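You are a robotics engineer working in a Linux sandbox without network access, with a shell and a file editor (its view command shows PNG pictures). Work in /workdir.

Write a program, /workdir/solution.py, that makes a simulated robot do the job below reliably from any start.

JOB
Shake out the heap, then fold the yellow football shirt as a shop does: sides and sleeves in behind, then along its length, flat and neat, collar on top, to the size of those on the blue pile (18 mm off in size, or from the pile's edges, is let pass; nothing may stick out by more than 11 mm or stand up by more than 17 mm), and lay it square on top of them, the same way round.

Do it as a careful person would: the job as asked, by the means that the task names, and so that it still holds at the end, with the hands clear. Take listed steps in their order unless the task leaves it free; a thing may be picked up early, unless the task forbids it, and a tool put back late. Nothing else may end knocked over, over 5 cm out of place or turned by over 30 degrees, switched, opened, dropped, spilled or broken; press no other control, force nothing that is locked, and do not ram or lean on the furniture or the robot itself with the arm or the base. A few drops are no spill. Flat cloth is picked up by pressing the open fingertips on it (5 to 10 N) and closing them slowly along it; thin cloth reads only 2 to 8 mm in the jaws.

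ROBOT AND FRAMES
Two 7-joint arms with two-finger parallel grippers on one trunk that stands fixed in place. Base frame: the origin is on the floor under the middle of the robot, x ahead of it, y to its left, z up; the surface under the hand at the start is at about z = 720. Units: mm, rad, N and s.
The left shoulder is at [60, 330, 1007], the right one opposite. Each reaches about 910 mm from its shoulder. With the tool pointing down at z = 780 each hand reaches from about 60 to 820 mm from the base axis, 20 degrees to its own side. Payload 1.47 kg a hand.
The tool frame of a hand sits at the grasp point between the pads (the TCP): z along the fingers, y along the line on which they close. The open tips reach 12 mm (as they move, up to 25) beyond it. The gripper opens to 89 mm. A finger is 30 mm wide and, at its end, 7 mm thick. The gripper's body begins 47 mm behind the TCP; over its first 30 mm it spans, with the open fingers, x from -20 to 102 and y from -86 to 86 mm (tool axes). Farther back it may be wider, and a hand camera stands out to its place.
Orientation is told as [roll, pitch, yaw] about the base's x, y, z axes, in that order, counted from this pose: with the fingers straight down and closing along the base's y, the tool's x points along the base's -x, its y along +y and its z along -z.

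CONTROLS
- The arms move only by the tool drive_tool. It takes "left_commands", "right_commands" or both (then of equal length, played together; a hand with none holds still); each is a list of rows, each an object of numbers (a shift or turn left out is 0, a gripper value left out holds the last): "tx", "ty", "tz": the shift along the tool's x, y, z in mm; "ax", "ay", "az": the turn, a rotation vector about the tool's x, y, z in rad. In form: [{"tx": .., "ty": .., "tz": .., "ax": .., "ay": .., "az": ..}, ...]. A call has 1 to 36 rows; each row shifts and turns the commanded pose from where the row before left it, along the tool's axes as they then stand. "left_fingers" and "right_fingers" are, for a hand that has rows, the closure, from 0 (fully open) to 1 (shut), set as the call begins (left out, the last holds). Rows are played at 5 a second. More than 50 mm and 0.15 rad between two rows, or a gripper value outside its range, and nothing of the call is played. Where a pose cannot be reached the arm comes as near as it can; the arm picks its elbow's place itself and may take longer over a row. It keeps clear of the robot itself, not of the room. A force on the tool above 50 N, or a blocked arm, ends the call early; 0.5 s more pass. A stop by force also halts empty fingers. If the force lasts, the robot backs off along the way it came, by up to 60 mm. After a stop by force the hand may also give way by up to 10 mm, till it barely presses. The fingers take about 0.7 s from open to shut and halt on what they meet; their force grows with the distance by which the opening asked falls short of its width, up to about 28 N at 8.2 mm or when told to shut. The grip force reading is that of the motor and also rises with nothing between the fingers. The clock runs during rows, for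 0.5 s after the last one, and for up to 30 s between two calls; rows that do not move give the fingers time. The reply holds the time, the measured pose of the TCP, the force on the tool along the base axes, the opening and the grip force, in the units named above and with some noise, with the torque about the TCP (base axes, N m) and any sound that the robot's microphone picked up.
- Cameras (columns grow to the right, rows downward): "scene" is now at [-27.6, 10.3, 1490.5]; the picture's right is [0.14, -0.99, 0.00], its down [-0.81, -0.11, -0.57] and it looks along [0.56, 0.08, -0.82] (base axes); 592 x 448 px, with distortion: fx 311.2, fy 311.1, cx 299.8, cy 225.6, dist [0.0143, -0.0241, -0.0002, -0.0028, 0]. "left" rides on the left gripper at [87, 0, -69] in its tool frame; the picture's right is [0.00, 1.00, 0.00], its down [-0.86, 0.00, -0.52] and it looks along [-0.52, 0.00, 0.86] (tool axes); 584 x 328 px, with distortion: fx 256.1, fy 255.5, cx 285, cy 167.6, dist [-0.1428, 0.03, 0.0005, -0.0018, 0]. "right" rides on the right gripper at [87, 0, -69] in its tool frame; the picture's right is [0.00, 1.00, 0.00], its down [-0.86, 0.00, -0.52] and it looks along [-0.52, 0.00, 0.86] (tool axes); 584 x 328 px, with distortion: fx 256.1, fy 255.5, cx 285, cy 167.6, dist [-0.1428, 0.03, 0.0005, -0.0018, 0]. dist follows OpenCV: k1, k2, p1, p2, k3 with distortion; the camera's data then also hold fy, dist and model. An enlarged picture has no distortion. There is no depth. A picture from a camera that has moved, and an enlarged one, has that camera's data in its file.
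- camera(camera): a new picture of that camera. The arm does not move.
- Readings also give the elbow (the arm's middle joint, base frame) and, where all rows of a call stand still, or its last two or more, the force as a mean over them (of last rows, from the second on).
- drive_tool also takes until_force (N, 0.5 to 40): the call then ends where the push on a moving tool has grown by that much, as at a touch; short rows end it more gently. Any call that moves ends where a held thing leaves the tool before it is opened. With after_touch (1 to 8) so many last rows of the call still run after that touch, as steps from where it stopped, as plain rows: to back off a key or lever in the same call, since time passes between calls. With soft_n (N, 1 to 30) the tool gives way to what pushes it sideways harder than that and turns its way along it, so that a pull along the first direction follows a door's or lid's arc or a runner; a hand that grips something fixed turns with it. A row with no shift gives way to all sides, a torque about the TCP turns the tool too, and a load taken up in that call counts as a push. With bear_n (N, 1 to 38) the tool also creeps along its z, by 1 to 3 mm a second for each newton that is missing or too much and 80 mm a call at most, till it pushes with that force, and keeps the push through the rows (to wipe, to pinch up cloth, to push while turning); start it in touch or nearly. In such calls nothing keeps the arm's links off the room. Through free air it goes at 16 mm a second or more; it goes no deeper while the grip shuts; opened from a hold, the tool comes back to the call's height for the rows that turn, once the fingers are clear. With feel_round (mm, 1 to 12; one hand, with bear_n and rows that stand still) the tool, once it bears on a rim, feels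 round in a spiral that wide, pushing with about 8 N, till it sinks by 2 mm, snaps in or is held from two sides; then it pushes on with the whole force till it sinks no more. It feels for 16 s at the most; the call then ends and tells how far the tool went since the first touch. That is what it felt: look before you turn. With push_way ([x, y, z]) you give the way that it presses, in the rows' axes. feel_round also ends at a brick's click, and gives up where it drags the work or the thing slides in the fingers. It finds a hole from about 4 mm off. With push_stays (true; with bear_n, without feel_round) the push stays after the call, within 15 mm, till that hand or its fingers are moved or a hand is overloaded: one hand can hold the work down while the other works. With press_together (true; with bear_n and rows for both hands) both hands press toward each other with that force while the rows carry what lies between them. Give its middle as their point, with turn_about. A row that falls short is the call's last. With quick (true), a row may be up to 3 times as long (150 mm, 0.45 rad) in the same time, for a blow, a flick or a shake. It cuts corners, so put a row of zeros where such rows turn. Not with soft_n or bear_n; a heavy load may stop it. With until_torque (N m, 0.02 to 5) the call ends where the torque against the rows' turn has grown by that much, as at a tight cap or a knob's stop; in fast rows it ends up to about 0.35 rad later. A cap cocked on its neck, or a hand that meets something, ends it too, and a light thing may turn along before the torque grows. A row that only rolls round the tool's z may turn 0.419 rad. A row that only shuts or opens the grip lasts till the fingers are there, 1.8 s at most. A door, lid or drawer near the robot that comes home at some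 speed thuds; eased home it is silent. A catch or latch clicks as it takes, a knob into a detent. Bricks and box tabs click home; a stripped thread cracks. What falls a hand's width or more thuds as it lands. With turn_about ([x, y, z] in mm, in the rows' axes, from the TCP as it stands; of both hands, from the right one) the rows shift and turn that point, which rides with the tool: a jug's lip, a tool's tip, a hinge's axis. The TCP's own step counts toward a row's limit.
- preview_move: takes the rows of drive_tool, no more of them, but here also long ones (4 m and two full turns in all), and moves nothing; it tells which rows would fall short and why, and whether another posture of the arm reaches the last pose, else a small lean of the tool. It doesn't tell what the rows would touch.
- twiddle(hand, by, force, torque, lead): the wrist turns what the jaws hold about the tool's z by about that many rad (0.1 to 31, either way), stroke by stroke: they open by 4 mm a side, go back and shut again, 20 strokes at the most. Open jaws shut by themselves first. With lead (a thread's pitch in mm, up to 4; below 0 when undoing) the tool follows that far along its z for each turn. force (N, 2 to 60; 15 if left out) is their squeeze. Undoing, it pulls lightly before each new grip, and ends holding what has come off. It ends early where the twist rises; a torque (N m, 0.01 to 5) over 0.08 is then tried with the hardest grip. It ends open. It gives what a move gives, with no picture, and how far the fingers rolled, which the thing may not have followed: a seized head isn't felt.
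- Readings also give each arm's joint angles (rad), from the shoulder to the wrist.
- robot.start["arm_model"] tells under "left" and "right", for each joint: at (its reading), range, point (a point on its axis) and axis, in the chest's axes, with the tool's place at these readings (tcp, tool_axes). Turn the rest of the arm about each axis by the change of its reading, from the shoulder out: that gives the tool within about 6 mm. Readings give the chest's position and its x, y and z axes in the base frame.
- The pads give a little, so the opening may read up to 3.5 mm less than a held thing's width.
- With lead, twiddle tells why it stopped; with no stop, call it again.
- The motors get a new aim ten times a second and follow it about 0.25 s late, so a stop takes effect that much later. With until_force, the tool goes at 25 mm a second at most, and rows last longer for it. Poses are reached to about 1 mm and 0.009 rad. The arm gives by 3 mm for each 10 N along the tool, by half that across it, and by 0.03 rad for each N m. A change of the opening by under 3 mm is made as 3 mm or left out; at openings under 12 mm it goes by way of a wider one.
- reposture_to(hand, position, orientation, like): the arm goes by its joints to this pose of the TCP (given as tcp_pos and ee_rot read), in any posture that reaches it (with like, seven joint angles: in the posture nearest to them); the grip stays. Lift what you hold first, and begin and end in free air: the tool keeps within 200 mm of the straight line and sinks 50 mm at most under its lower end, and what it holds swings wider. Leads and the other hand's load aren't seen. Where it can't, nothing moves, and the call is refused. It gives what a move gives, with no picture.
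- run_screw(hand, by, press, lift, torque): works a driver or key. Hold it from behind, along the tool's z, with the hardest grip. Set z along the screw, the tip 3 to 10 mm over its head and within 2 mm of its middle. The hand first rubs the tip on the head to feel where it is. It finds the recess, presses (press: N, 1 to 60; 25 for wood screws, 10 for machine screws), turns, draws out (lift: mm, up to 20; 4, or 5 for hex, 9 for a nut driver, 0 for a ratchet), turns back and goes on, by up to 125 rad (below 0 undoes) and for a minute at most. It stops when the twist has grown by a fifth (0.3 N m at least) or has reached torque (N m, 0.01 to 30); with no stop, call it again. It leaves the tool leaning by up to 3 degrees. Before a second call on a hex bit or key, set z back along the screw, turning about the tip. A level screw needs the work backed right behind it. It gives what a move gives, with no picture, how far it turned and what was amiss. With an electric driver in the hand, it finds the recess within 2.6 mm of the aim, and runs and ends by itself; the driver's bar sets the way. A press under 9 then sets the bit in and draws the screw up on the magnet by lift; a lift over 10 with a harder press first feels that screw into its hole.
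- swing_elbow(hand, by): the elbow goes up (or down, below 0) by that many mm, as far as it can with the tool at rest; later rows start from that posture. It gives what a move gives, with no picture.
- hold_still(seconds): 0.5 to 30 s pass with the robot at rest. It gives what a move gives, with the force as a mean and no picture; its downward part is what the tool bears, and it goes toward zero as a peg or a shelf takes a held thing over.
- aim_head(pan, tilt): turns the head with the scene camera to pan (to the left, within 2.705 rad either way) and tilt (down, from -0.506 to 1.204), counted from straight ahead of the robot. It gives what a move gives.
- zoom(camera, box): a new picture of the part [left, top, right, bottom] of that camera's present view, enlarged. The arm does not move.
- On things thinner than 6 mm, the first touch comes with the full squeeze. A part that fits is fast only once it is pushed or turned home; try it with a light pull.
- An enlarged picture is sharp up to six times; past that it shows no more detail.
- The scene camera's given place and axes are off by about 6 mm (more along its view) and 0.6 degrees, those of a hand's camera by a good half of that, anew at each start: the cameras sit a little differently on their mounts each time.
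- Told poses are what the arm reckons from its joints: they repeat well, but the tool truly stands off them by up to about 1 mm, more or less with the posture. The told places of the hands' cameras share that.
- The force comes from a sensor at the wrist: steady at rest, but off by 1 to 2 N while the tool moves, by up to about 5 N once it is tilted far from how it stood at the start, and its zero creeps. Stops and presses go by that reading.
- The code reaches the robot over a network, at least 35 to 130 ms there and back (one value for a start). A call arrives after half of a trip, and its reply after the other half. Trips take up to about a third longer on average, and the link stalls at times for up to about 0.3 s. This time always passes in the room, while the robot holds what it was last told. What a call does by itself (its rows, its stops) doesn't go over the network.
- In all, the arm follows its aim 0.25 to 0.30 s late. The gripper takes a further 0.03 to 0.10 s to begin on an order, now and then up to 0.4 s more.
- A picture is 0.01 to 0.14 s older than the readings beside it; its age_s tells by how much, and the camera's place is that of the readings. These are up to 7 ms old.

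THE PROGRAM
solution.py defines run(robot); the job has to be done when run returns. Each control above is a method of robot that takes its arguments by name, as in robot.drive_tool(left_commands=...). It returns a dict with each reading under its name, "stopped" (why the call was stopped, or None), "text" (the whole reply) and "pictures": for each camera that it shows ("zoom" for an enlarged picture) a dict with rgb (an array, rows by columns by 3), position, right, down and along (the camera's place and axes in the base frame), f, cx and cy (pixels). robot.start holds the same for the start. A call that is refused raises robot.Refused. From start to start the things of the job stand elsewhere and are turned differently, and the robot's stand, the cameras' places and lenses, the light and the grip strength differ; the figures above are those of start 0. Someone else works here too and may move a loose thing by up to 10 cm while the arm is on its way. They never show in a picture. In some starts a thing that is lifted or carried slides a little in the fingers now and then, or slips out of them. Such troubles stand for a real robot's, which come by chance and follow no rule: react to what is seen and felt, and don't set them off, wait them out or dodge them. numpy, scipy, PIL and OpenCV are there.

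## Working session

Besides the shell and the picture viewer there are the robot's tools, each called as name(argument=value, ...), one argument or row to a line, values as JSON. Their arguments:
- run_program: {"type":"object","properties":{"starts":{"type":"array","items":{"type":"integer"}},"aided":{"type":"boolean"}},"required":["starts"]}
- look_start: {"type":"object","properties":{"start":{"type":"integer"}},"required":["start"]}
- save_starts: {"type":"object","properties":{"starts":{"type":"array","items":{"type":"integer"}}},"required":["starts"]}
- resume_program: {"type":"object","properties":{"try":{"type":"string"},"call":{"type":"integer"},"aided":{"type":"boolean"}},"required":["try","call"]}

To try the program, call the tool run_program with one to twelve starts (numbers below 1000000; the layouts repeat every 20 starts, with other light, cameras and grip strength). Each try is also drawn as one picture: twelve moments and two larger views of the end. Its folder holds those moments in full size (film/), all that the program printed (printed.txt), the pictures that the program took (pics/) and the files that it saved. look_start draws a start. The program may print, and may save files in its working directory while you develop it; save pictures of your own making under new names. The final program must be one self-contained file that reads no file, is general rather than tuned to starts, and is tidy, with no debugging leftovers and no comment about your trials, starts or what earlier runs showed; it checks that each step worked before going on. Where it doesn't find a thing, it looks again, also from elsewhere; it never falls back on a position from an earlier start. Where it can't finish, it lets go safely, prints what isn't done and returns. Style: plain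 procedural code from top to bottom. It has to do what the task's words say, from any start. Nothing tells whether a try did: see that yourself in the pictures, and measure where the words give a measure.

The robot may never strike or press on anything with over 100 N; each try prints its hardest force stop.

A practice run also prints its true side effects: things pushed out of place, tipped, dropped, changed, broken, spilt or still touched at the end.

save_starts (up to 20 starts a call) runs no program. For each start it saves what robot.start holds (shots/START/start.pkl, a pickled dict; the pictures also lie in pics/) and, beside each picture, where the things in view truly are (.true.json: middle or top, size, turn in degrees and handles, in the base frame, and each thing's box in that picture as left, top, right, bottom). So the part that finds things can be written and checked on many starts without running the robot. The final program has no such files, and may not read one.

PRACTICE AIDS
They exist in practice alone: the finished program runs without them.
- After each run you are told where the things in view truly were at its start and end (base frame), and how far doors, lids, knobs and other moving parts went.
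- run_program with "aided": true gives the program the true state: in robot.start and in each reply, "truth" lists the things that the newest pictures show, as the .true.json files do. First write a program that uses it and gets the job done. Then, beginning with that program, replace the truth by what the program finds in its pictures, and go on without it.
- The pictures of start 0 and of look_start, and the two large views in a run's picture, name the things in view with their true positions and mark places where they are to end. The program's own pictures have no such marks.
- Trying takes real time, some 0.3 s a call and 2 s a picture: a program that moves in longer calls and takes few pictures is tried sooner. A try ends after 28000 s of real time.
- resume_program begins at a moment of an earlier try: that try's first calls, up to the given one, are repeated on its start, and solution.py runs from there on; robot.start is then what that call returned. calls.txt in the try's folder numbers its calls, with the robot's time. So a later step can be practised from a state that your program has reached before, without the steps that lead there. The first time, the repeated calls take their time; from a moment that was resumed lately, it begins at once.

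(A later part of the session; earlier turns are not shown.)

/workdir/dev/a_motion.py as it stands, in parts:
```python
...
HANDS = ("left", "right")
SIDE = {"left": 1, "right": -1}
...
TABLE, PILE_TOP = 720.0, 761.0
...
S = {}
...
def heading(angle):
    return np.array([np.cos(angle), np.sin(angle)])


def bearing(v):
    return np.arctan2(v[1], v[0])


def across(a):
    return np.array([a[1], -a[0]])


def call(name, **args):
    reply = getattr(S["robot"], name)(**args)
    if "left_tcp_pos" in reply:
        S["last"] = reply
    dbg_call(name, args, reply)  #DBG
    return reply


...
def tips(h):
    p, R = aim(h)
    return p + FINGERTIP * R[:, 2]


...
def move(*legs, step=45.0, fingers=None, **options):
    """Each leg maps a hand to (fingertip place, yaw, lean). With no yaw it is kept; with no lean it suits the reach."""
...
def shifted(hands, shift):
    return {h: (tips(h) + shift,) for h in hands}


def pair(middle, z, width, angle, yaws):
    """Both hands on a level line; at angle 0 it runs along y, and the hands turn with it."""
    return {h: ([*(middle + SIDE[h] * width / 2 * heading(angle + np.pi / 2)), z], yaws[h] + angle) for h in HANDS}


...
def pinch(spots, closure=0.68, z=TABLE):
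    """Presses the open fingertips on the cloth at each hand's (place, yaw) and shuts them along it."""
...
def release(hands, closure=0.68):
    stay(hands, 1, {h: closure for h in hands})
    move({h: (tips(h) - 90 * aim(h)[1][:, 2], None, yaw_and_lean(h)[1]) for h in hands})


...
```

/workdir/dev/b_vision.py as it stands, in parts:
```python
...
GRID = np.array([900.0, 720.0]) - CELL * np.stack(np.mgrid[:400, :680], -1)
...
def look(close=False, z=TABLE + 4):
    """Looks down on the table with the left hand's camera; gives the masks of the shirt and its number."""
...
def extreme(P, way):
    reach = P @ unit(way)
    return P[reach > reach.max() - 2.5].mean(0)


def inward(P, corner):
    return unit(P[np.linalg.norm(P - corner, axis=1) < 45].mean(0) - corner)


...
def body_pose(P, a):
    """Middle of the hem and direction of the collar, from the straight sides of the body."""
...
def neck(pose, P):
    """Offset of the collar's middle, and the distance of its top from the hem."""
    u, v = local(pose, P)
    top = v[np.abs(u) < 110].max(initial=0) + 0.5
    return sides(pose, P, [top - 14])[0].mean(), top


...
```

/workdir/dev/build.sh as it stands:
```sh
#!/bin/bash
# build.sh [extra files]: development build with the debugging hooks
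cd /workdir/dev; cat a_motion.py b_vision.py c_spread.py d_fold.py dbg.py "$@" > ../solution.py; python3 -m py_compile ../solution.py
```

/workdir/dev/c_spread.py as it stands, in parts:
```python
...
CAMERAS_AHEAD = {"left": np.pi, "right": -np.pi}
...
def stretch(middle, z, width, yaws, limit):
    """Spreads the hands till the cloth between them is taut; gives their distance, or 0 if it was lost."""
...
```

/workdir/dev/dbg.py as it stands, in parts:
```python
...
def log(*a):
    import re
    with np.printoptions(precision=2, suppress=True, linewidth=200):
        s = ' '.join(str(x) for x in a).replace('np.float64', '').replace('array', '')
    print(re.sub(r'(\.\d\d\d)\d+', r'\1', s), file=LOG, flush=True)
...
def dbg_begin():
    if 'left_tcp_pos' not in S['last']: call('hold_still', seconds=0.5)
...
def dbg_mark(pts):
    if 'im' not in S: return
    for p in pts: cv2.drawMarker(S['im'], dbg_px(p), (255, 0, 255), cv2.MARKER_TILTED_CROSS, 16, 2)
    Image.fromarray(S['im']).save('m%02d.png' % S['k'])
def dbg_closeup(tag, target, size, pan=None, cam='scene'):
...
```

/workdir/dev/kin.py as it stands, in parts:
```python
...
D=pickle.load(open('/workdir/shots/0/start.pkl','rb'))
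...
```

```bash
cd /workdir/dev; cat c_spread.py; cat d_fold.py
```

```text
# ---------------------------------------------------------------- shaking out

CAMERAS_AHEAD = {"left": np.pi, "right": -np.pi}
CAMERAS_INWARD = {"left": np.pi / 2, "right": -np.pi / 2}
USUAL_YAW = {"left": 2.7, "right": -2.3}


def corner_grip(h, P, corner, depth=13):
    way = inward(P, corner)
    return corner + depth * way, jaw_yaw(way, USUAL_YAW[h])


def shake(hands):
    up, down = shifted(hands, [0, 0, 0]), shifted(hands, [0, 0, -95])
    return move(down, down, up, up, down, down, up, step=100) and holds(hands)


def draw_out(mask, origin):
    """Lifts the shirt by a far corner, shakes it and lays it out to the left; gives that corner's new place."""
    corner = far_corner(mask, origin)
    dbg_mark([corner])  #DBG
    end = np.array([450, 560])
    if pinch({"left": corner_grip("left", GRID[mask], corner)}, 0.6):
        lifted = move(shifted(["left"], [0, 0, 160]), {"left": ([450, 110, 1230], np.pi)}, {"left": ([450, 90, 1390],)}, step=110)
        if lifted and shake(["left"]):
            move({"left": ([450, 90, 1310],)}, {"left": ([*end, 765],)}, step=65)
    release(["left"], 0.45)
    return end


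def stretch(middle, z, width, yaws, limit):
    """Spreads the hands till the cloth between them is taut; gives their distance, or 0 if it was lost."""
    slack = pull()
    while pull() - slack < 4 and width < limit:
        width += 8 if pull() - slack > 2.5 else 20
        if not (move(pair(middle, z, width, 0, yaws)) and holds(HANDS)):
            return 0
    return width


def lay_diagonal(mask, origin):
    """Hangs the shirt between its two far ends and lays it down; tells whether they span it from corner to corner."""
    right = far_corner(mask, origin)
    left = far_corner(mask, right)
    dbg_mark([left, right])  #DBG
    width, middle = 0, np.array([480, 255])
    if pinch({"left": corner_grip("left", GRID[mask], left), "right": corner_grip("right", GRID[mask], right)}, 0.6):
        span = min(np.linalg.norm(left - right) - 50, 480)
        yaws = {h: yaw_and_lean(h)[0] for h in HANDS}
        if move(shifted(HANDS, [0, 0, 120]), pair(middle, 1180, span, 0, yaws), step=80) and holds(HANDS):
            width = stretch(middle, 1180, span, yaws, 580)
    log('diagonal', width)  #DBG
    if width and move(pair(middle, 1180, width - 20, 0, yaws)) and shake(HANDS):
        move(*(pair([x, middle[1]], z, width - 20, 0, yaws) for x, z in ((270, 1130), (270, 1080), (600, 790), (660, 760))), step=60)
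    release(HANDS, 0.5)
    return width > 525


def side_corners(mask):
    """Sleeve tip and hem corner of one side, in a shirt that lies folded over its diagonal with the hem on the right."""
    P = GRID[mask]
    left, right = extreme(P, [0.4, 1]), extreme(P, [0.4, -1])
    line = (left, unit(right - left))
    sleeve = extreme(P, across(line[1]) + 0.35 * line[1])
    deepest = extreme(P, across(line[1]))
    depth, along = local(line, deepest)
    log('corners', depth, along / np.linalg.norm(right - left), local(line, sleeve), np.linalg.norm(right - left))  #DBG
    if depth < 230 or along < 0.52 * np.linalg.norm(right - left):
        return None
    return sleeve, right


def front_faces_robot():
    """Whether the head camera sees the number on the shirt that hangs between the hands."""
    call("aim_head", pan=0.35, tilt=0.75)
    pic = call("camera", camera="scene")["pictures"]["scene"]
    down, along = CELL * np.mgrid[20:160, -15:140]
    points = tips("right") + along[..., None] * unit(tips("left") - tips("right")) - down[..., None] * [0, 0, 1.0]
    number = shirt_in(*colours(pic, sample(pic, points)))[1]
    log('number', area(number))  #DBG
    return area(number) > 500


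def lay_side(P, sleeve, hem):
    """Hangs the shirt from a sleeve tip and the hem corner below it, shakes it and lays it down on its front."""
    angle = bearing(sleeve - hem) - np.pi / 2
    dbg_mark([sleeve, hem])  #DBG
    width, middle = 0, np.array([480, 225])
    spots = {h: (p + 13 * inward(P, p), CAMERAS_INWARD[h] + angle) for h, p in zip(HANDS, (sleeve, hem))}
    if pinch(spots):
        if move(shifted(HANDS, [0, 0, 120]), pair(middle, 1265, 310, 0, CAMERAS_INWARD), step=80) and holds(HANDS):
            width = stretch(middle, 1265, 310, CAMERAS_INWARD, 420)
    log('side', width)  #DBG
    if width and move(pair(middle, 1265, width - 12, 0, CAMERAS_INWARD)) and shake(HANDS):
        way = -1 if front_faces_robot() else 1
        path = ((-235, 1265), (-235, 1215), (145, 775), (170, 738))
        move(*(pair([495 + way * x, middle[1]], z, width - 12, -0.2 * way, CAMERAS_INWARD) for x, z in path))
    release(HANDS)


def flat_pose(mask):
    """The shirt's pose if its body lies spread out with the collar to the left, else None."""
    P = GRID[mask]
    pose = body_pose(P, heading(np.pi / 2))
    width = np.ptp(sides(pose, P, range(40, 201, 20)), axis=1)
    log('flat', pose, width, neck(pose, P), area(mask))  #DBG
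    return pose if pose[1][1] > 0.85 and np.abs(width - 2 * HEM[0]).max() < 40 and neck(pose, P)[1] > 385 else None


def smooth(P, pose):
    """Draws the shirt along the table by its hem, which pulls out the ridges and sets it in its place."""
    corners = {h: extreme(P, SIDE[h] * across(pose[1]) - 1.5 * pose[1]) for h in HANDS}
    dbg_mark(corners.values())  #DBG
    angle = bearing(pose[1]) - np.pi / 2
    spots = {h: (corners[h] - 15 * SIDE[h] * across(pose[1]) + 10 * pose[1], CAMERAS_AHEAD[h] + angle) for h in HANDS}
    if pinch(spots):
        def hem_at(y, z):
            return {h: ([495 + SIDE[h] * 153, y, z], CAMERAS_AHEAD[h]) for h in HANDS}
        move(shifted(HANDS, [0, -10, 20]), hem_at(-10, 740), hem_at(-20, 728), step=18)
    release(HANDS)


def lies_flat(mask, pose):
    P = GRID[mask]
    u = local(pose, P)[0]
    log('lies', u.min(), u.max(), neck(pose, P), area(mask))  #DBG
    return min(u.max(), -u.min()) > 215 and neck(pose, P)[1] > 455


def shake_out():
    """Turns the heap into a flat shirt, front down and collar to the left; gives its mask, or None."""
    origin = None
    for _ in range(14):
        mask = look()[0]
        if area(mask) < 5000:
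            return None
        if origin is None or np.ptp(GRID[mask][:, 1]) < 500:
            origin = draw_out(mask, GRID[mask].mean(0) if origin is None else origin)
            continue
        spans = lay_diagonal(mask, origin)
        mask = look()[0]
        corners = side_corners(mask) if spans else None
        origin = extreme(GRID[mask], [0.4, 1])
        if corners:
            lay_side(GRID[mask], *corners)
            mask, number = look(True)
            pose = flat_pose(mask)
            if pose and area(number) < 300:
                smooth(GRID[mask], pose)
                mask = look(True)[0]
                pose = flat_pose(mask)
                if pose and lies_flat(mask, pose):
                    return mask
            origin = GRID[mask].mean(0)
        origin = draw_out(mask, origin)
    return None


# ---------------------------------------------------------------- folding

def fold_over(goals, lift, step):
    """Carries the pinched cloth in an arc to each hand's (place, height above the table)."""
    legs = []
    for angle in np.linspace(0, np.pi, 9)[1:]:
        legs.append({})
        for h, (place, height) in goals.items():
            way = place - tips(h)[:2]
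            rise = max(lift * np.linalg.norm(way) / 2, 30) * np.sin(angle) + height * angle / np.pi
            legs[-1][h] = ([*(tips(h)[:2] + way * (1 - np.cos(angle)) / 2), TABLE + rise],)
    return move(*legs, step=step) and holds(HANDS)


def fold_side(P, pose, side, at_hem, at_sleeve):
    """Folds one side and its sleeve in, along the line with these offsets."""
    tip = local(pose, extreme(P, side * across(pose[1]) + 0.2 * pose[1]))
    edge = sides(pose, P, [15, 20, 25])[:, (side + 1) // 2].mean()
    log('fold', side, 'tip', tip, 'edge', edge, 'line', at_hem, at_sleeve)  #DBG
    angle = bearing(pose[1]) - np.pi / 2
    done = pinch({"left": (spot(pose, tip[0] - side * 10, tip[1]), CAMERAS_INWARD["left"] + angle),
                  "right": (spot(pose, edge - side * 9, 18), CAMERAS_INWARD["right"] + angle)}, 0.72)
    done = done and fold_over({"left": (spot(pose, 2 * at_sleeve - tip[0] + side * 20, tip[1] - 3), 16 if side > 0 else 24),
                               "right": (spot(pose, 2 * at_hem - edge + side * 26, 18), 14)}, 0.8, 25)
    release(HANDS, 0.7)
    return done


def fold_sides(mask):
    """Folds both sides in behind; gives the points and the pose of the strip, or None."""
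    P = GRID[mask]
    pose = body_pose(P, heading(np.pi / 2))
    if not fold_side(P, pose, 1, 103, neck(pose, P)[0] + 108):
        return None
    P = GRID[look(True, TABLE + 6)[0]]
    pose = body_pose(P, pose[1])
    far = sides(pose, P, [30, 60, 340, 380])[:, 1]
    log('far', far, neck(pose, P))  #DBG
    if not fold_side(P, pose, -1, far[:2].mean() - 206, far[2:].mean() - 215):
        return None
    P = GRID[look(True, TABLE + 8)[0]]
    pose = body_pose(P, pose[1])
    log('strip', sides(pose, P, np.arange(20, 460, 40)).T, neck(pose, P))  #DBG
    return P, pose


def fold_half(P, pose):
    """Folds the hem up to the shoulders; gives the pose and the size of the packet, or None."""
    offset, top = neck(pose, P)
    edges = dict(zip(HANDS, sides(pose, P, [15, 20, 25]).mean(0)[::-1]))
    grips = {h: edges[h] - SIDE[h] * 15 for h in HANDS}
    angle = bearing(pose[1]) - np.pi / 2
    done = pinch({h: (spot(pose, grips[h], 10), CAMERAS_AHEAD[h] + angle) for h in HANDS}, 0.65)
    middle = sides(pose, P, [380, 400]).mean()
    done = done and fold_over({h: (spot(pose, grips[h] + SIDE[h] * 3 + middle, top - 55), 26) for h in HANDS}, 0.85, 30)
    release(HANDS, 0.65)
    if not done:
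        return None
    packet = fit_box(GRID[look(True, TABLE + 14)[0]], pose[1])
    log('packet', packet)  #DBG
    return packet


def lay_on_pile(packet, pile):
    """Lifts the packet by its fold and lays it on the pile, drawing it toward the robot so that the collar comes up."""
    pose, width, length = packet
    width -= 38
    start, end = bearing(pose[1]) + np.pi, bearing(pile[1])
    start -= 2 * np.pi
    yaws = {h: CAMERAS_AHEAD[h] + np.pi / 2 for h in HANDS}
    fold = spot(pose, 0, 10 - length / 2)
    done = pinch({h: (goal[0][:2], goal[1]) for h, goal in pair(fold, TABLE, width, start, yaws).items()}, 0.65)
    rise = [pair(fold + v * pose[1], z, width, start, yaws) for v, z in ((10, 780), (40, 860), (90, 940), (120, 1030))]
    done = done and move(*rise, step=30) and holds(HANDS)
    here, there = fold + 120 * pose[1], spot(pile, 0, 125)
    carry = [pair(here + (there - here) * k, 1030, width, start + (end - start) * k, yaws) for k in np.linspace(0, 1, 7)[1:]]
    done = done and move(*carry, step=30) and holds(HANDS)
    dbg_closeup('hang', [*there, 900], 500, -0.3)  #DBG
    lower = [pair(spot(pile, 0, v), z, width, end, yaws) for v, z in ((125, 1010), (72, 960), (-8, 890), (-78, 820), (-108, 775))]
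    done = done and move(*lower, step=25) and holds(HANDS)
    release(HANDS, 0.6)
    return done


def run(robot):
    S.update(robot=robot, last=robot.start, aim={})
    dbg_begin()  #DBG
    mask = shake_out()
    if mask is None:
        print("not flat")
        return
    strip = fold_sides(mask)
    packet = strip and fold_half(*strip)
    if not packet:
        print("not folded")
        return
    pile = find_pile(call("camera", camera="left")["pictures"]["left"])
    log('pile', pile)  #DBG
    pile = find_pile(look_down(pile[0]))
    log('pile', pile)  #DBG
    lay_on_pile(packet, pile)
    move({"left": ([400, 250, 1000], np.pi)}, step=100)
    dbg_end(pile)  #DBG
```

```bash
cd /workdir; ls runs | tr '\n' ' '; ls dev/old; cat dev/show.sh; cat dev/rows.py; cat dev/sheet.py; cat dev/mock.py; cat dev/e21.py | head -60
```

```text
002_start1 003_start0 004_start0 004_start1 004_start3 004_start5 005_start0 005_start1 005_start11 005_start2 005_start3 005_start4 005_start5 005_start6 006_start0 006_start1 006_start11 006_start2 006_start3 006_start4 006_start5 006_start6 007_start0 008_start0 009_start0 010_start0 011_start0 012_start0 013_start0 014_start0 015_start0 016_start0 017_start0 018_start0 019_start0 020_start0 021_start0 022_start0 023_start0 024_start0 025_start0 026_start0 026_start1 026_start13 026_start14 026_start17 026_start3 026_start4 026_start9 027_start0 028_start0 029_start0 back.py
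base.py
dbg.py
e1.py
e10.py
e11.py
e12.py
e13.py
e14.py
e15.py
e16.py
e17.py
e18.py
e19.py
e2.py
e3.py
e4.py
e5.py
e6.py
e7.py
e8.py
e9.py
prim.py
#!/bin/bash
for r in "$@"; do for R in /workdir/runs/$r*; do echo "== $R"; grep -hE "^[^ ]|^ \[|TEXT|STOP${T:+|truth}" $R/log.txt | uniq | cut -c1-${W:-200}; tail -n 3 $R/printed.txt; done; done
import sys,glob
from PIL import Image, ImageDraw
# rows.py W COLS run...: every look of each run, one run after the other
w=int(sys.argv[1]); cols=int(sys.argv[2]); h=w*670//900
rows=[]
for r in sys.argv[3:]:
    for d in sorted(glob.glob('/workdir/runs/'+r)):
        f=sorted(glob.glob(d+'/m[0-9]*.png'))
        rows+=[f[i:i+cols] for i in range(0,len(f),cols)]
W=Image.new('RGB',(w*cols,h*len(rows)))
for j,row in enumerate(rows):
    for i,f in enumerate(row):
        im=Image.open(f).convert('RGB').resize((w,h),Image.LANCZOS)
        ImageDraw.Draw(im).text((20,h-24),f.split('/')[-2][4:]+' '+f.split('/')[-1][1:3],fill=(255,0,0)); W.paste(im,(i*w,j*h))
W.save('/tmp/s.png')
import sys,glob
from PIL import Image, ImageDraw
def sheet(files,out,cols=3,w=592,h=448):
    rows=(len(files)+cols-1)//cols
    W=Image.new('RGB',(w*cols,h*rows))
    for i,f in enumerate(files):
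        im=Image.open(f).convert('RGB'); k=min(w/im.width,h/im.height)
        im=im.resize((int(im.width*k),int(im.height*k)),Image.LANCZOS)
        ImageDraw.Draw(im).text((3,3),'/'.join(f.split('/')[-3:]).replace('pics/','').replace('runs/',''),fill=(255,0,0))
        W.paste(im,((i%cols)*w,(i//cols)*h))
    W.save(out)
if __name__=='__main__':
    cols=int(sys.argv[1]); w=int(sys.argv[2]); h=int(sys.argv[3])
    sheet(sys.argv[4:],'/tmp/s.png',cols,w,h)
"""Kinematic stand-in for the robot: checks row limits and joint limits, renders a flat picture of the table."""
import sys, os, copy, pickle, importlib.util
import numpy as np, cv2
from PIL import Image
from scipy.spatial.transform import Rotation as Rot
import kin
class Refused(Exception): pass
def jac(h,q):
    m=kin.D['arm_model'][h]; R=np.eye(3); t=np.zeros(3); P=[];A=[]
    for i in range(7):
        p=np.array(m['point'][i]); a=np.array(m['axis'][i]); a=a/np.linalg.norm(a)
        P.append(R@p+t); A.append(R@a)
        Q=kin.rotm(a,q[i]-m['at'][i]); t=t+R@(p-Q@p); R=R@Q
    e=R@np.array(m['tcp'])+t
    J=np.array([np.r_[np.cross(a,e-p),200*a] for p,a in zip(P,A)]).T
    E=Rot.from_matrix(R@np.array(m['tool_axes']).T).as_matrix()
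    return e+[0,0,1007],E,J,np.array(P)+[0,0,1007]
class Robot:
    Refused=Refused
    def __init__(s,start,tex):
        s.start=pickle.load(open(f'/workdir/shots/{start}/start.pkl','rb'))
        s.q={h:np.array(s.start[h+'_joint angles']) for h in ('left','right')}
        s.cmd={h:jac(h,s.q[h])[:2] for h in s.q}; s.open={h:88.8 for h in s.q}; s.t=0; s.tex=tex; s.k=0; s.n=0
        s.head=s.start['head pan, tilt']
    def read(s,text=''):
        r={'time':s.t,'stopped':None,'text':text,'pictures':{},'head pan, tilt':s.head}
        for h in s.q:
            p,R,_,P=jac(h,s.q[h])
            r[h+'_tcp_pos']=np.round(p,1).tolist(); r[h+'_ee_rot']=np.round(Rot.from_matrix(R@kin.DOWN).as_euler('xyz'),3).tolist()
            r[h+'_ft_force']=[0,0,0.];r[h+'_mean force']=[0,0,0.]; r[h+'_opening']=s.open[h]; r[h+'_gripper_force']=0.
            r[h+'_joint angles']=np.round(s.q[h],2).tolist(); r[h+'_elbow']=np.round(P[3]).tolist()
        return r
    def solve(s,h,p,R):
        q=s.q[h].copy(); rg=np.array(kin.D['arm_model'][h]['range'])
        for it in range(25):
            e,E,J,P=jac(h,q); err=np.r_[p-e,200*Rot.from_matrix(R@E.T).as_rotvec()]
            if np.linalg.norm(err)<0.2: break
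            q=np.clip(q+J.T@np.linalg.solve(J@J.T+20*np.eye(6),err),rg[:,0],rg[:,1])
        dq=np.abs(q-s.q[h]).max(); s.q[h]=q
        msg=''
        if np.linalg.norm(err)>3: msg+=f' {h} SHORT {np.linalg.norm(err):.0f} at {np.round(p)} q {np.round(q,2)}'
        if h=='right' and P[2:,1].min()<-480: msg+=f' right arm near WALL {np.round(P[2:,1].min())}'
        if dq>0.6: msg+=f' {h} FAST joint {dq:.2f} at {np.round(p)}'
        return msg
    def drive_tool(s,quick=False,**a):
        s.n+=1; n=0; out=''
        for h in s.q:
            rows=a.get(h+'_commands')
            if not rows: continue
            n=len(rows); assert n<=36
            if h+'_fingers' in a:
                assert 0<=a[h+'_fingers']<=1
                s.open[h]=max(4.0,88.8*(1-a[h+'_fingers']))
            p,R=s.cmd[h]; first=''
            for r in rows:
                t=np.array([r.get(k,0) for k in('tx','ty','tz')]); w=np.array([r.get(k,0) for k in('ax','ay','az')])
                k=3 if quick else 1
                if np.linalg.norm(t)>50*k or np.linalg.norm(w)>0.15*k: raise Refused(f'row too long {t} {w}')
                p=p+R@t; R=R@Rot.from_rotvec(w).as_matrix()
                m=s.solve(h,p,R); first=first or m
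            out+=first
            s.cmd[h]=jac(h,s.q[h])[:2] if first else (p,R)
        s.t+=0.2*n+0.6
        if out: print('call',s.n,out)
        r=s.read()
        if 'bear_n' in a:
            for h in s.q: r[h+'_ft_force']=[0,0,a['bear_n']]
        return r
    def reposture_to(s,hand,position,orientation,like=None):
        s.n+=1; R=Rot.from_euler('xyz',orientation).as_matrix()@kin.DOWN
        q,e=kin.ik(hand,np.array(position,float),R,np.array(like if like is not None else s.q[hand]))
        if e>2: raise Refused('unreachable')
        s.q[hand]=q; s.cmd[hand]=jac(hand,q)[:2]; s.t+=2
        return s.read()
    def hold_still(s,seconds): s.n+=1; s.t+=seconds; return s.read()
    def swing_elbow(s,hand,by): s.n+=1; return s.read()
    def aim_head(s,pan,tilt): s.n+=1; s.t+=1; return s.read()
    def picture(s,camera):
        pic=dict(s.start['pictures'][camera]); H,W=pic['rgb'].shape[:2]
        if camera!='scene':
            p,R=jac(camera,s.q[camera])[:2]
            pic.update(position=p+R@[87,0,-69],right=R@[0,1,0],down=R@[-.856,0,-.517],along=R@[-.517,0,.856])
        pic['dist']=np.zeros(5)
        return pic,H,W
    def render(s,pic,H,W):
        v,u=np.mgrid[:H,:W]
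        d=pic['along']+((u-pic['cx'])/pic['f'])[...,None]*pic['right']+((v-pic['cy'])/pic.get('fy',pic['f']))[...,None]*pic['down']
        P=pic['position']+d*((724-pic['position'][2])/np.minimum(d[...,2],-1e-3))[...,None]
        tex=s.tex[min(max(s.k-1,0),len(s.tex)-1)]; c=2.0*400/tex.shape[0]
        pic['rgb']=cv2.remap(tex,((720-P[...,1])/c).astype(np.float32),((900-P[...,0])/c).astype(np.float32),cv2.INTER_LINEAR,borderValue=(150,150,150))
        return pic
    def camera(s,camera):
        s.n+=1; s.k+=1
        return {'stopped':None,'text':'taken','pictures':{camera:s.render(*s.picture(camera))}}
    def zoom(s,camera,box):
        s.n+=1; pic,H,W=s.picture(camera); l,t,r,b=box
        assert 0<=l<r<=W and 0<=t<b<=H,box
        k=min(W/(r-l),H/(b-t))
        pic.update(f=pic['f']*k,cx=(pic['cx']-(l+r)/2)*k+W/2,cy=(pic['cy']-(t+b)/2)*k+H/2); pic.pop('fy'); pic.pop('dist')
        return {'stopped':None,'text':'taken','pictures':{'zoom':s.render(pic,H,W)}}
if __name__=='__main__':
    tex=[np.array(Image.open(f).convert('RGB')) for f in sys.argv[2:]]
    os.system('rm -rf /tmp/mock; mkdir -p /tmp/mock'); os.chdir('/tmp/mock')
    spec=importlib.util.spec_from_file_location('sol','/workdir/solution.py'); m=importlib.util.module_from_spec(spec); spec.loader.exec_module(m)
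    r=Robot(int(sys.argv[1]),tex); m.run(r); print('done',r.n,'calls',round(r.t),'s')

def run(robot):
    S.update(robot=robot, last=robot.start, aim={})
    dbg_begin()
    P = GRID[look(True, TABLE + 8)[0]]
    pose = body_pose(P, heading(np.pi / 2))
    offset, top = neck(pose, P)
    edges = dict(zip(HANDS, sides(pose, P, [15, 20, 25]).mean(0)[::-1]))
    grips = {h: edges[h] - SIDE[h] * 18 for h in HANDS}
    angle = bearing(pose[1]) - np.pi / 2
    done = pinch({h: (spot(pose, grips[h], 11), CAMERAS_AHEAD[h] + angle) for h in HANDS}, 0.6)
    middle = sides(pose, P, [380, 400]).mean()
    done = done and fold_over({h: (spot(pose, grips[h] + SIDE[h] * 3 + middle, top - 62), 26) for h in HANDS}, 0.85, 30)
    release(HANDS, 0.6)
    pose, width, length = fit_box(GRID[look(True, TABLE + 14)[0]], pose[1])
    log('packet', pose, width, length)
    pile = (np.array([477., -218]), heading(np.radians(-25)))
    start = bearing(pose[1]) - np.pi
    yaws = {h: CAMERAS_AHEAD[h] + np.pi / 2 for h in HANDS}
    fold = spot(pose, 0, 10 - length / 2)
    pinch({h: (goal[0][:2], goal[1]) for h, goal in pair(fold, TABLE, 165, start, yaws).items()}, 0.62)
    move(*(pair(fold - v * pose[1], z, 165, start, yaws) for v, z in ((10, 732), (170, 732), (175, 724))), step=25)
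    release(HANDS, 0.62)
    P = GRID[look(True, TABLE + 8)[0]]
    pose, width, length = fit_box(P, pose[1])
    log('packet', pose, width, length)
    u, v = local(pose, P)
    width = 165
    ends = {h: v[np.abs(u - SIDE[h] * width / 2) < 5].max() for h in HANDS}
    log('ends', ends)
    start, end = bearing(pose[1]) - np.pi, bearing(pile[1])
    spots = {h: (spot(pose, SIDE[h] * width / 2, ends[h] - 19), yaws[h] + start) for h in HANDS}
    dbg_mark([s[0] for s in spots.values()])
    grip = np.mean([s[0] for s in spots.values()], 0)
    done = pinch(spots, 0.45)
    log('done', done)
    rise = [pair(grip - v * pose[1], z, width, start, yaws) for v, z in ((5, 770), (40, 850), (100, 920), (170, 980), (200, 1040))]
    move(*rise, step=30)
    here, there = grip - 200 * pose[1], spot(pile, 0, -105)
    carry = [pair(here + (there - here) * k, 1040, width, start + (end - start) * k, yaws) for k in np.linspace(0, 1, 7)[1:]]
    move(*carry, step=30)
    dbg_closeup('hang', [*there, 900], 500, -0.4)
    lower = [pair(spot(pile, 0, v), z, width, end, yaws) for v, z in ((-105, 985), (-50, 950), (20, 900), (70, 840), (95, 782))]
    move(*lower, step=25)
    dbg_closeup('laid', [*pile[0], 780], 500)
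    release(HANDS, 0.55)
    move({"left": ([400, 250, 1000], np.pi)}, step=100)
    dbg_end(pile)
```

```bash
cd /workdir; cat dev/kin.py; cat dev/mockall.py; ls runs/026_start0; ls runs/026_start17
```

```text
import numpy as np, pickle
from scipy.spatial.transform import Rotation as Rot
from scipy.optimize import least_squares
D=pickle.load(open('/workdir/shots/0/start.pkl','rb'))
DOWN = np.diag([-1.0, 1.0, -1.0])
def tool(yaw=0.0, pitch=0.0, roll=0.0):
    return Rot.from_euler("xyz", [roll, pitch, yaw]).as_matrix() @ DOWN
def rotm(a,t):
    K=np.array([[0,-a[2],a[1]],[a[2],0,-a[0]],[-a[1],a[0],0]])
    return np.eye(3)+np.sin(t)*K+(1-np.cos(t))*K@K
def fk(h,q):
    m=D['arm_model'][h]; R=np.eye(3); t=np.zeros(3); pts=[]
    for i in range(7):
        p=np.array(m['point'][i]); a=np.array(m['axis'][i]); a=a/np.linalg.norm(a)
        pts.append(R@p+t)
        Q=rotm(a,q[i]-m['at'][i])
        t=t+R@(p-Q@p); R=R@Q
    off=np.array([0,0,1007.])
    return R@np.array(m['tcp'])+t+off, R@np.array(m['tool_axes']).T, np.array(pts)+off
def ik(h,p,R,q0=None,w=1.0):
    m=D['arm_model'][h]; rg=np.array(m['range'])
    if q0 is None: q0=np.array([0.7,0,0,2,0,1.2,0.])
    def f(q):
        a,A,_=fk(h,q)
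        return np.r_[a-p,200*Rot.from_matrix(A.T@R).as_rotvec(),w*(q-q0)*np.array([.3,.1,1,.1,.5,.1,.05])]
    s=least_squares(f,np.clip(q0,rg[:,0]+.01,rg[:,1]-.01),bounds=(rg[:,0],rg[:,1]))
    return s.x,np.linalg.norm(s.fun[:6])
if __name__=='__main__':
    np.set_printoptions(precision=2,suppress=True)
    for h in ('left','right'):
        p,R,pts=fk(h,np.zeros(7)); print(h,p,R,pts,sep='\n')
    print(fk('left',[0.778, 0.368, -0.157, 2.201, 0.103, 0.579, -2.594]))
import sys; sys.path.insert(0,'/workdir/dev')
import mock, numpy as np, os, importlib.util
from PIL import Image
R='/workdir/runs/'
tex=[np.array(Image.open(f).convert('RGB')) for f in [R+'006_start0/v01_heap.png',R+'006_start0/v02_lay1.png',R+'006_start0/v03_lay2.png',R+'006_start0/v04_fling.png',R+'020_start0/v01_laid.png',R+'020_start0/v02_flat.png',R+'023_start0/v01_far.png',R+'023_start0/v02_near.png','/tmp/half.png']]
os.system('rm -rf /tmp/mock; mkdir -p /tmp/mock'); os.chdir('/tmp/mock')
spec=importlib.util.spec_from_file_location('sol','/workdir/solution.py'); m=importlib.util.module_from_spec(spec); spec.loader.exec_module(m)
r=mock.Robot(0,tex)
look=m.look; n=[0]
def look2(*a,**k):
    n[0]+=1; r.tex=[tex[min(n[0]-1,len(tex)-1)]]; return look(*a,**k)
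m.look=look2
st=m.stretch; m.stretch=lambda mid,z,w,y,l: min(st(mid,z,w,y,l),555 if l>500 else 375)
m.run(r); print('done',r.n,r.t)
calls.txt
film
film.png
k01.npz
k02.npz
k03.npz
k04.npz
k05.npz
k06.npz
k07.npz
k08.npz
k09.npz
k10.npz
k11.npz
log.txt
m01.png
m02.png
m03.png
m04.png
m05.png
m06.png
m07.png
m08.png
m09.png
m10.png
m11.png
pics
printed.txt
solution.py
v01.png
v02.png
v03.png
v04.png
v05.png
v06.png
v07.png
v08.png
v09.png
v10.png
v11.png
calls.txt
film
film.png
k01.npz
k02.npz
k03.npz
k04.npz
k05.npz
k06.npz
k07.npz
k08.npz
k09.npz
k10.npz
k11.npz
k12.npz
log.txt
m01.png
m02.png
m03.png
m04.png
m05.png
m06.png
m07.png
m08.png
m09.png
m10.png
m11.png
m12.png
pics
printed.txt
solution.py
v01.png
v02.png
v03.png
v04.png
v05.png
v06.png
v07.png
v08.png
v09.png
v10.png
v11.png
v12.png
```

```bash
cd /workdir/dev; python3 rows.py 165 12 '026_*'; cat old/e1.py | head -70
```

```text
def run(robot):
    begin(robot)
    print(robot.start.get('truth'))
    r=move({'left':([420,330,1050],tool()),'right':([440,-218,1000],tool(0,0.54))}); report('a'); print(r['text'])
    r=robot.camera(camera='right'); print(r['text'])
    robot.zoom(camera='right',box=[150,30,430,300])
    move({'right':([400,-400,1050],tool())}); report('b')
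    robot.zoom(camera='scene',box=[250,170,470,320])
    move({'left':([451,50,900],tool())}); report('c')
    r=move({'left':([451,50,770],tool())},until_force=5); report('d'); print(r['text'])
    r=still(['left'],5,{'left':1}); report('e'); print(r['text'])
    move({'left':([451,150,1250],tool())}); report('f')
    S['last']=robot.camera(camera='scene'); truth()
    move({'right':([400,-300,1000],tool(np.pi/2,-1.0))}); report('g')
    S['last']=robot.camera(camera='right'); truth()
    S['last']=robot.hold_still(seconds=2); report('h')
    S['last']=robot.camera(camera='scene'); truth()
```

View /tmp/s.png

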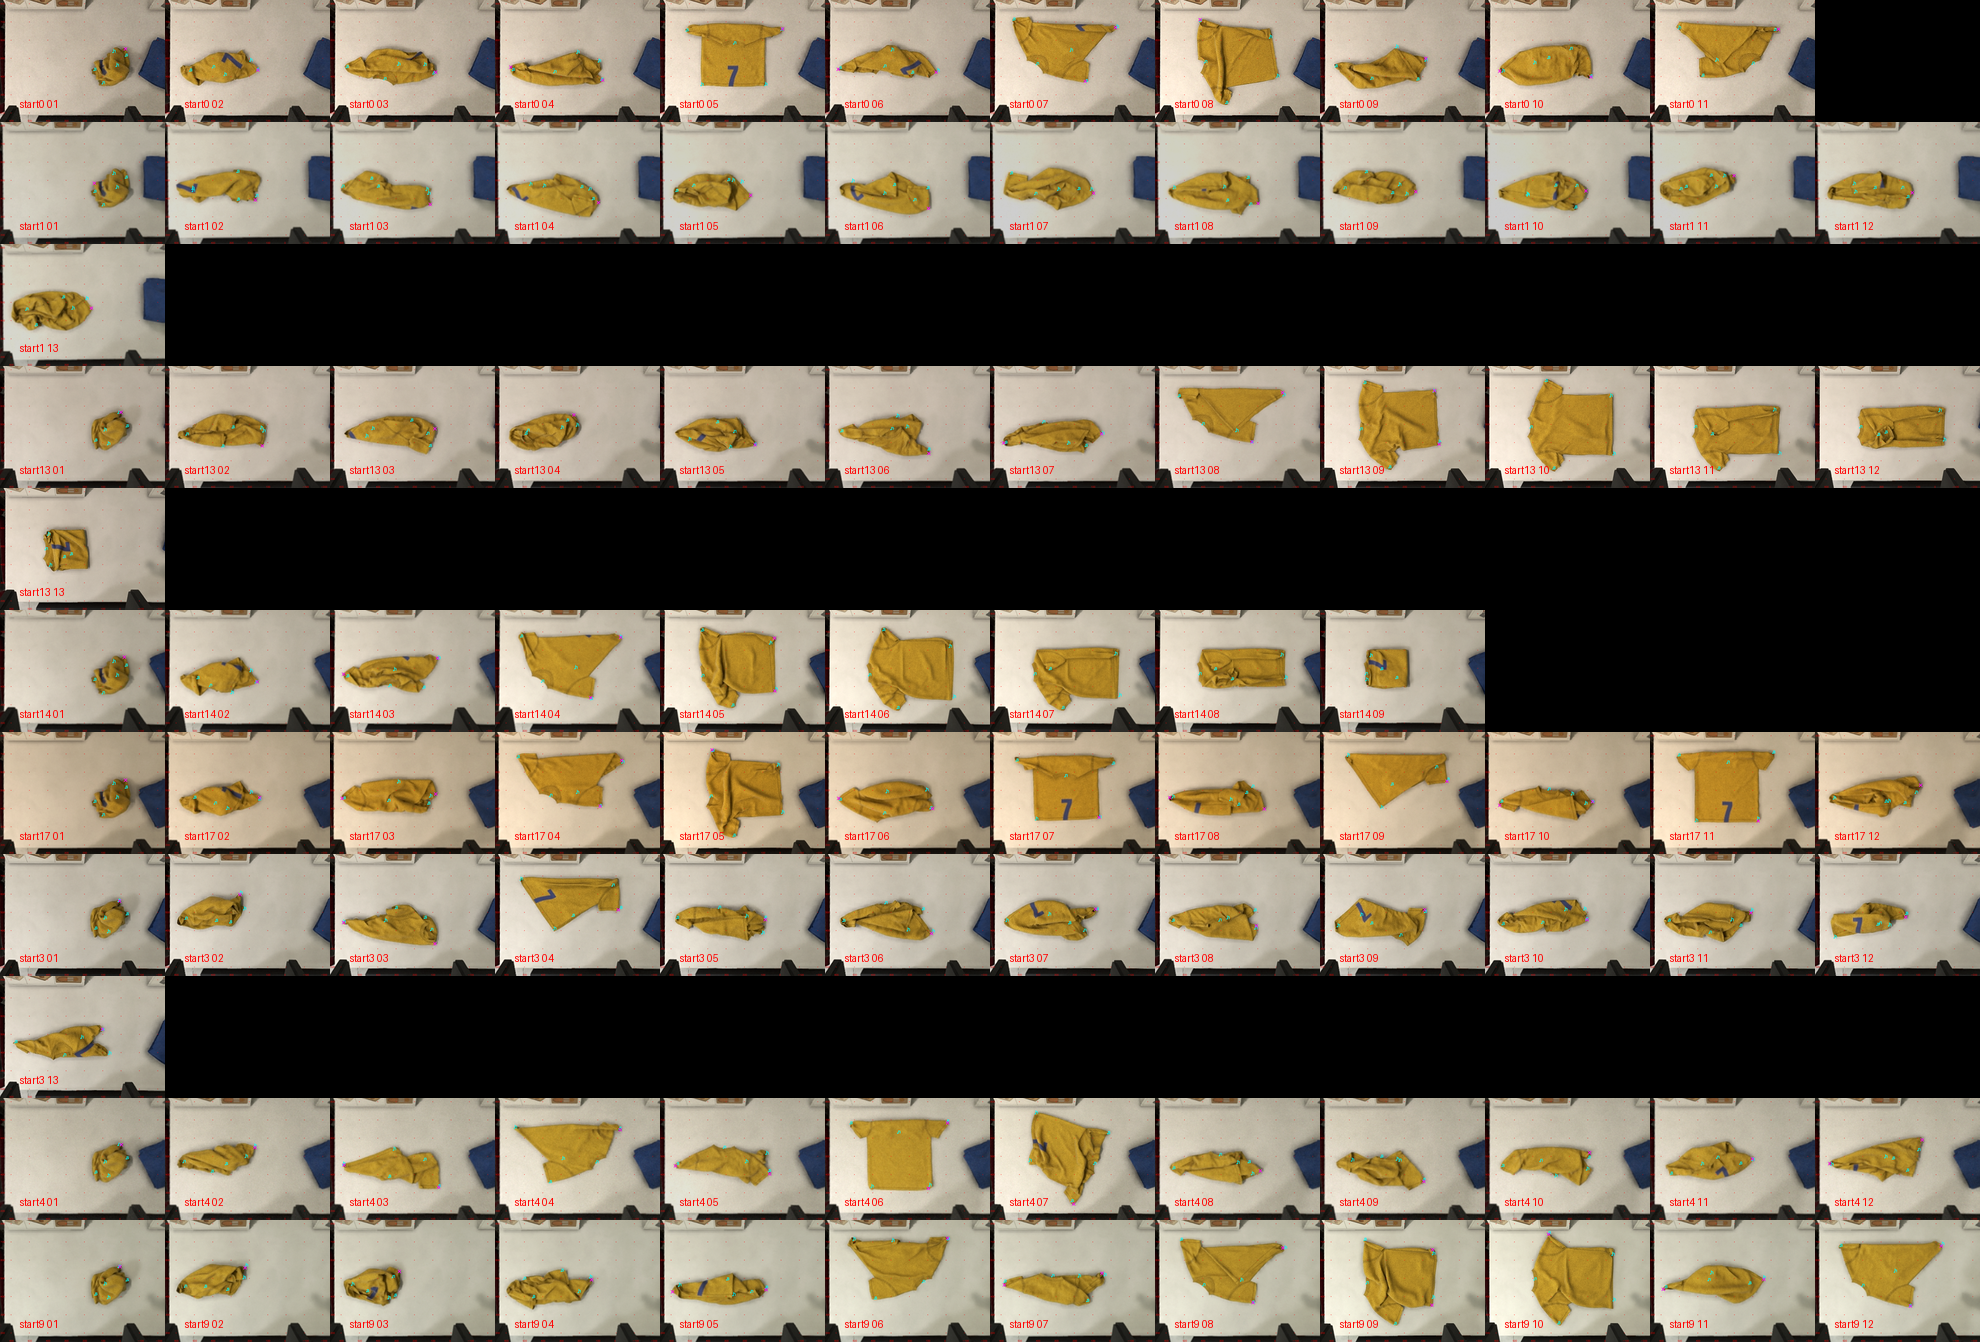

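```bash
cd /workdir/dev; grep -n "look 5" -B8 -A2 ../runs/026_start0/log.txt | cut -c1-220; grep -n "look 11" -B6 -A1 ../runs/026_start17/log.txt | cut -c1-220; grep -n "0.4" old/e[2-6].py | cut -c1-220 | head -20; cat ../runs/007_start0/solution.py | tail -40 | cut -c1-220
```

```text
129-        r [658.5, 1.5, 871.6] [0.0, -0.004, 2.974] F [-0.2, -0.1, -0.7] o 44.8 q [0.393, 0.89, 0.209, 1.011, -0.169, 1.26, 0.747] e [296.1, -219.9, 1152.1]
130-  #54 t=103.0 r=766 drive_tool {'left_fingers': 0.0, 'left_commands': 7, 'right_commands': 7, 'quick': True} 
131-        l [471.2, 270.7, 1329.8] [-0.002, 0.349, -3.138] F [0.8, 0.1, 1.3] o 88.8 q [0.274, -0.188, -0.07, 1.262, -0.086, 1.724, 0.178] e [57.0, 333.9, 1304.8]
132-        r [379.6, -231.7, 1083.7] [0.0, 0.002, -1.572] F [-0.3, -0.2, -0.4] o 44.8 q [0.058, -0.496, 0.18, 2.164, 0.087, 1.466, -1.361] e [-35.0, -326.0, 1288.9]
133-  #55 t=103.9 r=767 drive_tool {'left_commands': 1} 
134-        l [471.7, 271.3, 1328.5] [-0.002, 0.345, -3.137] F [0.6, 0.4, 0.0] o 88.8 q [0.272, -0.187, -0.07, 1.262, -0.086, 1.726, 0.18] e [58.1, 333.8, 1305.0]
135-  #56 camera {'camera': 'left'}
136-        truth [[350.0, 437.0, 722.0], [351.0, 89.0, 731.0], [654.0, 1.0, 736.0], [650.0, 518.0, 737.0]] neck [579.0, 259.0, 726.0] open 0.71 top 746.0
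137:look 5 call 56 t 103.9
138-  #57 t=106.8 r=772 drive_tool {'left_fingers': 0.6, 'left_commands': 6, 'quick': True} 
139-        l [660.5, 4.8, 797.9] [0.0, -0.002, -2.817] F [0.6, -0.4, 1.6] o 35.6 q [0.482, 0.946, 0.024, 1.112, -0.021, 1.086, 0.831] e [297.1, 205.0, 1136.0]
404-        l [475.3, 270.0, 1326.1] [-0.003, 0.344, -3.141] F [0.0, 0.0, 0.4] o 88.8 q [1.707, -0.454, -0.892, 1.223, -0.635, 1.883, 0.527] e [113.9, 422.0, 1285.1]
405-        r [378.9, -230.1, 1084.0] [-0.004, -0.002, -1.576] F [0.3, 0.2, -0.7] o 44.0 q [-0.152, -0.52, 0.339, 2.157, 0.166, 1.485, -1.436] e [-39.0, -297.1, 1286.0]
406-  #152 t=270.6 r=1602 drive_tool {'left_commands': 1} 
407-        l [474.8, 267.3, 1326.2] [-0.003, 0.344, -3.141] F [0.2, 0.1, 0.4] o 88.8 q [1.709, -0.449, -0.89, 1.223, -0.632, 1.881, 0.531] e [113.9, 421.1, 1284.9]
408-  #153 camera {'camera': 'left'}
409-        truth [[328.0, 413.0, 731.0], [338.0, 77.0, 724.0], [704.0, -9.0, 728.0], [689.0, 507.0, 727.0]] neck [649.0, 240.0, 722.0] open 0.8 top 755.0
410:look 11 call 153 t 270.6
411-  #154 t=273.2 r=1608 drive_tool {'left_fingers': 0.6, 'left_commands': 6, 'quick': True} 
old/e2.py:26:    robot.zoom(camera='scene',box=[150,90,450,320])
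old/e3.py:28:    stay(hands,1,{h:0.4 for h in hands})
old/e3.py:54:    call('aim_head',pan=0.42,tilt=0.7)
old/e4.py:34:    move(P([505,-40],1100,-np.pi/2),P([505,250],810,-np.pi/2,{'right':[0.4,0,0]}),P([505,330],765,-np.pi/2,{'right':[0.4,0,0]}))
old/e4.py:38:    call('zoom',camera='left',box=[130,20,440,260])
old/e5.py:4:      for x,y in ((300,330),(280,330),(260,330),(240,330),(220,330),(240,400)):
old/e5.py:23:    call('zoom',camera='left',box=[130,20,440,260])
    stay(hands,1,{h:0.4 for h in hands})
    move({h:(tcp(h)+[0,0,120],) for h in hands},step=60)
def pair(c,z,w,a,yaws=None,lean=None):
    d=np.array([-np.sin(a),np.cos(a),0])*w/2
    c=np.array([*c,z])
    return {h:(c+SIDE[h]*d,None if yaws is None else yaws[h]+a,None if lean is None else lean.get(h)) for h in HANDS}
def run(robot):
    begin(robot)
    B=np.array([725.,512]); D=np.array([442.,155])
    line=unit(B-D); n=np.array([line[1],-line[0]])
    pinch({'right':(D,np.array([1.,0])),'left':(B,np.array([0.26,-0.97]))},0.6)
    a0=np.arctan2(-line[0],line[1])
    yaws={h:S['yaw'][h]-a0 for h in HANDS}
    log('yaws',S['yaw'],a0)
    yaws={'left':np.pi*1.5,'right':-np.pi/2} if False else yaws
    w=np.linalg.norm(B-D)
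    move({h:(tcp(h)+[0,0,150],) for h in HANDS},pair([500,200],1220,w,0),step=60)
    for k in range(6):
        move(pair([500,200],1220,w,0))
        f=S['last']['right_ft_force'][1]-S['last']['left_ft_force'][1]
        log('w',w,f)
        if f>4: break
        w+=15
    call('aim_head',pan=0.36,tilt=0.75)
    call('camera',camera='scene')
    w-=15
    y={h:S['yaw'][h] for h in HANDS}
    y['left']+=np.pi if y['left']<1 else 0
    y={'left':None,'right':None}
    def P(c,z,a,l=None):
        g=pair(c,z,w,a,None,l)
        return {h:(g[h][0],S0[h]+a,g[h][2]) for h in HANDS}
    S0=dict(S['yaw']); log(S0)
    if S0['left']<1.5: S0['left']+=0.8
    move(P([500,100],1220,-0.8),P([505,-60],1180,-np.pi/2),step=60)
    move(P([505,-40],1100,-np.pi/2),P([505,250],810,-np.pi/2,{'right':[0.4,0,0]}),P([505,330],765,-np.pi/2,{'right':[0.4,0,0]}))
    release(HANDS)
    move({'right':([300,100,950],)})
    view,mask=look(); dbg_save('flat',view,mask)
    call('zoom',camera='left',box=[130,20,440,260])
```

```bash
cd /workdir/dev; python3 -c "
import kin
print(kin.D['arm_model']['left']['range'],kin.D['arm_model']['right']['range'])"
cat > e22.py <<'EOF'

T_YAWS = {"left": 1.5 * np.pi, "right": -0.5 * np.pi}
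def crosswise(y, z, width, lean=None):
    g = pair(np.array([497, y]), TABLE + z, width, -np.pi / 2, T_YAWS)
    g['right'] = (*g['right'], [np.clip((y - 180) / 330, 0, 0.8) if lean is None else lean, 0, 0])
    return g

def lift_hem(P, pose, top, height):
    corners = {h: extreme(P, SIDE[h] * across(pose[1]) - 1.5 * pose[1]) for h in HANDS}
    dbg_mark(corners.values())
    angle = bearing(pose[1]) - np.pi / 2
    spots = {h: (corners[h] - 15 * SIDE[h] * across(pose[1]) + 10 * pose[1], CAMERAS_AHEAD[h] + angle) for h in HANDS}
    if pinch(spots):
        y0 = tips('left')[1]
        up = [(y0 + (top - y0) * a, height * b) for a, b in ((0.1, 0.26), (0.38, 0.6), (0.7, 0.86), (1, 1))]
        move(*(crosswise(y, z, 304) for y, z in up), step=35)
        dbg_closeup('apex%d' % S['k'], [497, 330, 850], 750, 0.55)
        down = [(top - 130, 330), (top - 260, 220), (top - 360, 90), (-15, 25), (-25, 9)]
        move(*(crosswise(y, z, 304) for y, z in down), step=35)
    release(HANDS)

def run(robot):
    S.update(robot=robot, last=robot.start, aim={})
    dbg_begin()
    mask = look()[0]; P = GRID[mask]
    ends = {h: extreme(P, [0.2, SIDE[h]]) for h in HANDS}
    spots = {h: (p + 13 * inward(P, p), T_YAWS[h]) for h, p in ends.items()}
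    dbg_mark([s[0] for s in spots.values()])
    log(pinch(spots))
    middle = np.array([497, 200])
    move(shifted(HANDS, [0, 0, 120]), pair(middle, 1150, 470, 0, T_YAWS), step=80)
    width = stretch(middle, 1150, 470, T_YAWS, 540)
    log('width', width)
    call("aim_head", pan=0.35, tilt=0.75)
    dbg_closeup('hang', [497, 200, 1000], 750)
    width -= 14
    move(*(pair(np.array([497, 200 - 220 * k]), 1150, width, -np.pi / 2 * k, T_YAWS) for k in (0.25, 0.5, 0.75, 1)), step=40)
    move(*(crosswise(y, z, width) for y, z in ((-20, 350), (60, 270), (320, 135))), step=40)
    dbg_closeup('over', [497, 330, 780], 750, 0.55)
    move(*(crosswise(y, z, width) for y, z in ((310, 100), (260, 50), (205, 16))), step=25)
    dbg_closeup('back', [497, 330, 780], 750)
    move(crosswise(320, 16, width), step=25)
    release(HANDS)
    P = GRID[look(True)[0]]
    pose = body_pose(P, heading(np.pi / 2))
    log('pose', pose, neck(pose, P))
    lift_hem(P, pose, 350, 385)
    P = GRID[look(True)[0]]
    pose = body_pose(P, heading(np.pi / 2))
    log('pose', pose, neck(pose, P), len(P) * 4)
EOF
./build.sh e22.py; python3 mock.py 0 ../runs/026_start0/v05.png ../runs/026_start0/v05.png ../runs/026_start13/v10.png
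```

```text
[[-3.05433, 3.05433], [-2.02458, 2.05949], [-3.05433, 3.05433], [-0.05236, 3.15905], [-3.05433, 3.05433], [-1.65806, 3.10669], [-3.05433, 3.05433]] [[-3.05433, 3.05433], [-2.02458, 2.05949], [-3.05433, 3.05433], [-0.05236, 3.15905], [-3.05433, 3.05433], [-1.65806, 3.10669], [-3.05433, 3.05433]]
call 27  right FAST joint 0.61 at [305.  27. 976.]
done 43 calls 52 s
```

resume_program(
  try="026_start0",
  call=55,
  aided=true,
)

```text
start 0: the program ran to its end; ended at 158 s after 38 calls; force stops 0; side effects: none; picture: runs/030_start0/film.png
truly, at the start (base frame, mm): yellow football shirt middle [451.0, 50.0, 755.0], its own corners (two of the hem, then the upper outer ends) [[532.0, 45.0, 722.0], [456.0, 27.0, 721.0], [434.0, 148.0, 721.0], [512.0, -23.0, 723.0]], the middle of its top edge [360.0, 103.0, 721.0], 17% lying open; folded blue shirt middle [477.0, -218.0, 751.0], turned -115.0 degrees; folded blue shirt middle [471.0, -220.0, 730.0], turned -118.0 degrees
truly, at the end (base frame, mm): yellow football shirt middle [506.0, 259.0, 731.0], its own corners (two of the hem, then the upper outer ends) [[684.0, 84.0, 722.0], [346.0, 86.0, 722.0], [252.0, 334.0, 726.0], [767.0, 331.0, 729.0]], the middle of its top edge [495.0, 328.0, 729.0], 54% lying open; folded blue shirt middle [477.0, -218.0, 751.0], turned -115.0 degrees; folded blue shirt middle [471.0, -220.0, 730.0], turned -118.0 degrees
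solution.py:646: RuntimeWarning: divide by zero encountered in scalar divide
  im = np.clip(im * (190.0 / np.median(im[100:600].max(2))), 0, 255).astype(np.uint8)
solution.py:646: RuntimeWarning: invalid value encountered in multiply
  im = np.clip(im * (190.0 / np.median(im[100:600].max(2))), 0, 255).astype(np.uint8)
solution.py:646: RuntimeWarning: invalid value encountered in cast
  im = np.clip(im * (190.0 / np.median(im[100:600].max(2))), 0, 255).astype(np.uint8)
```

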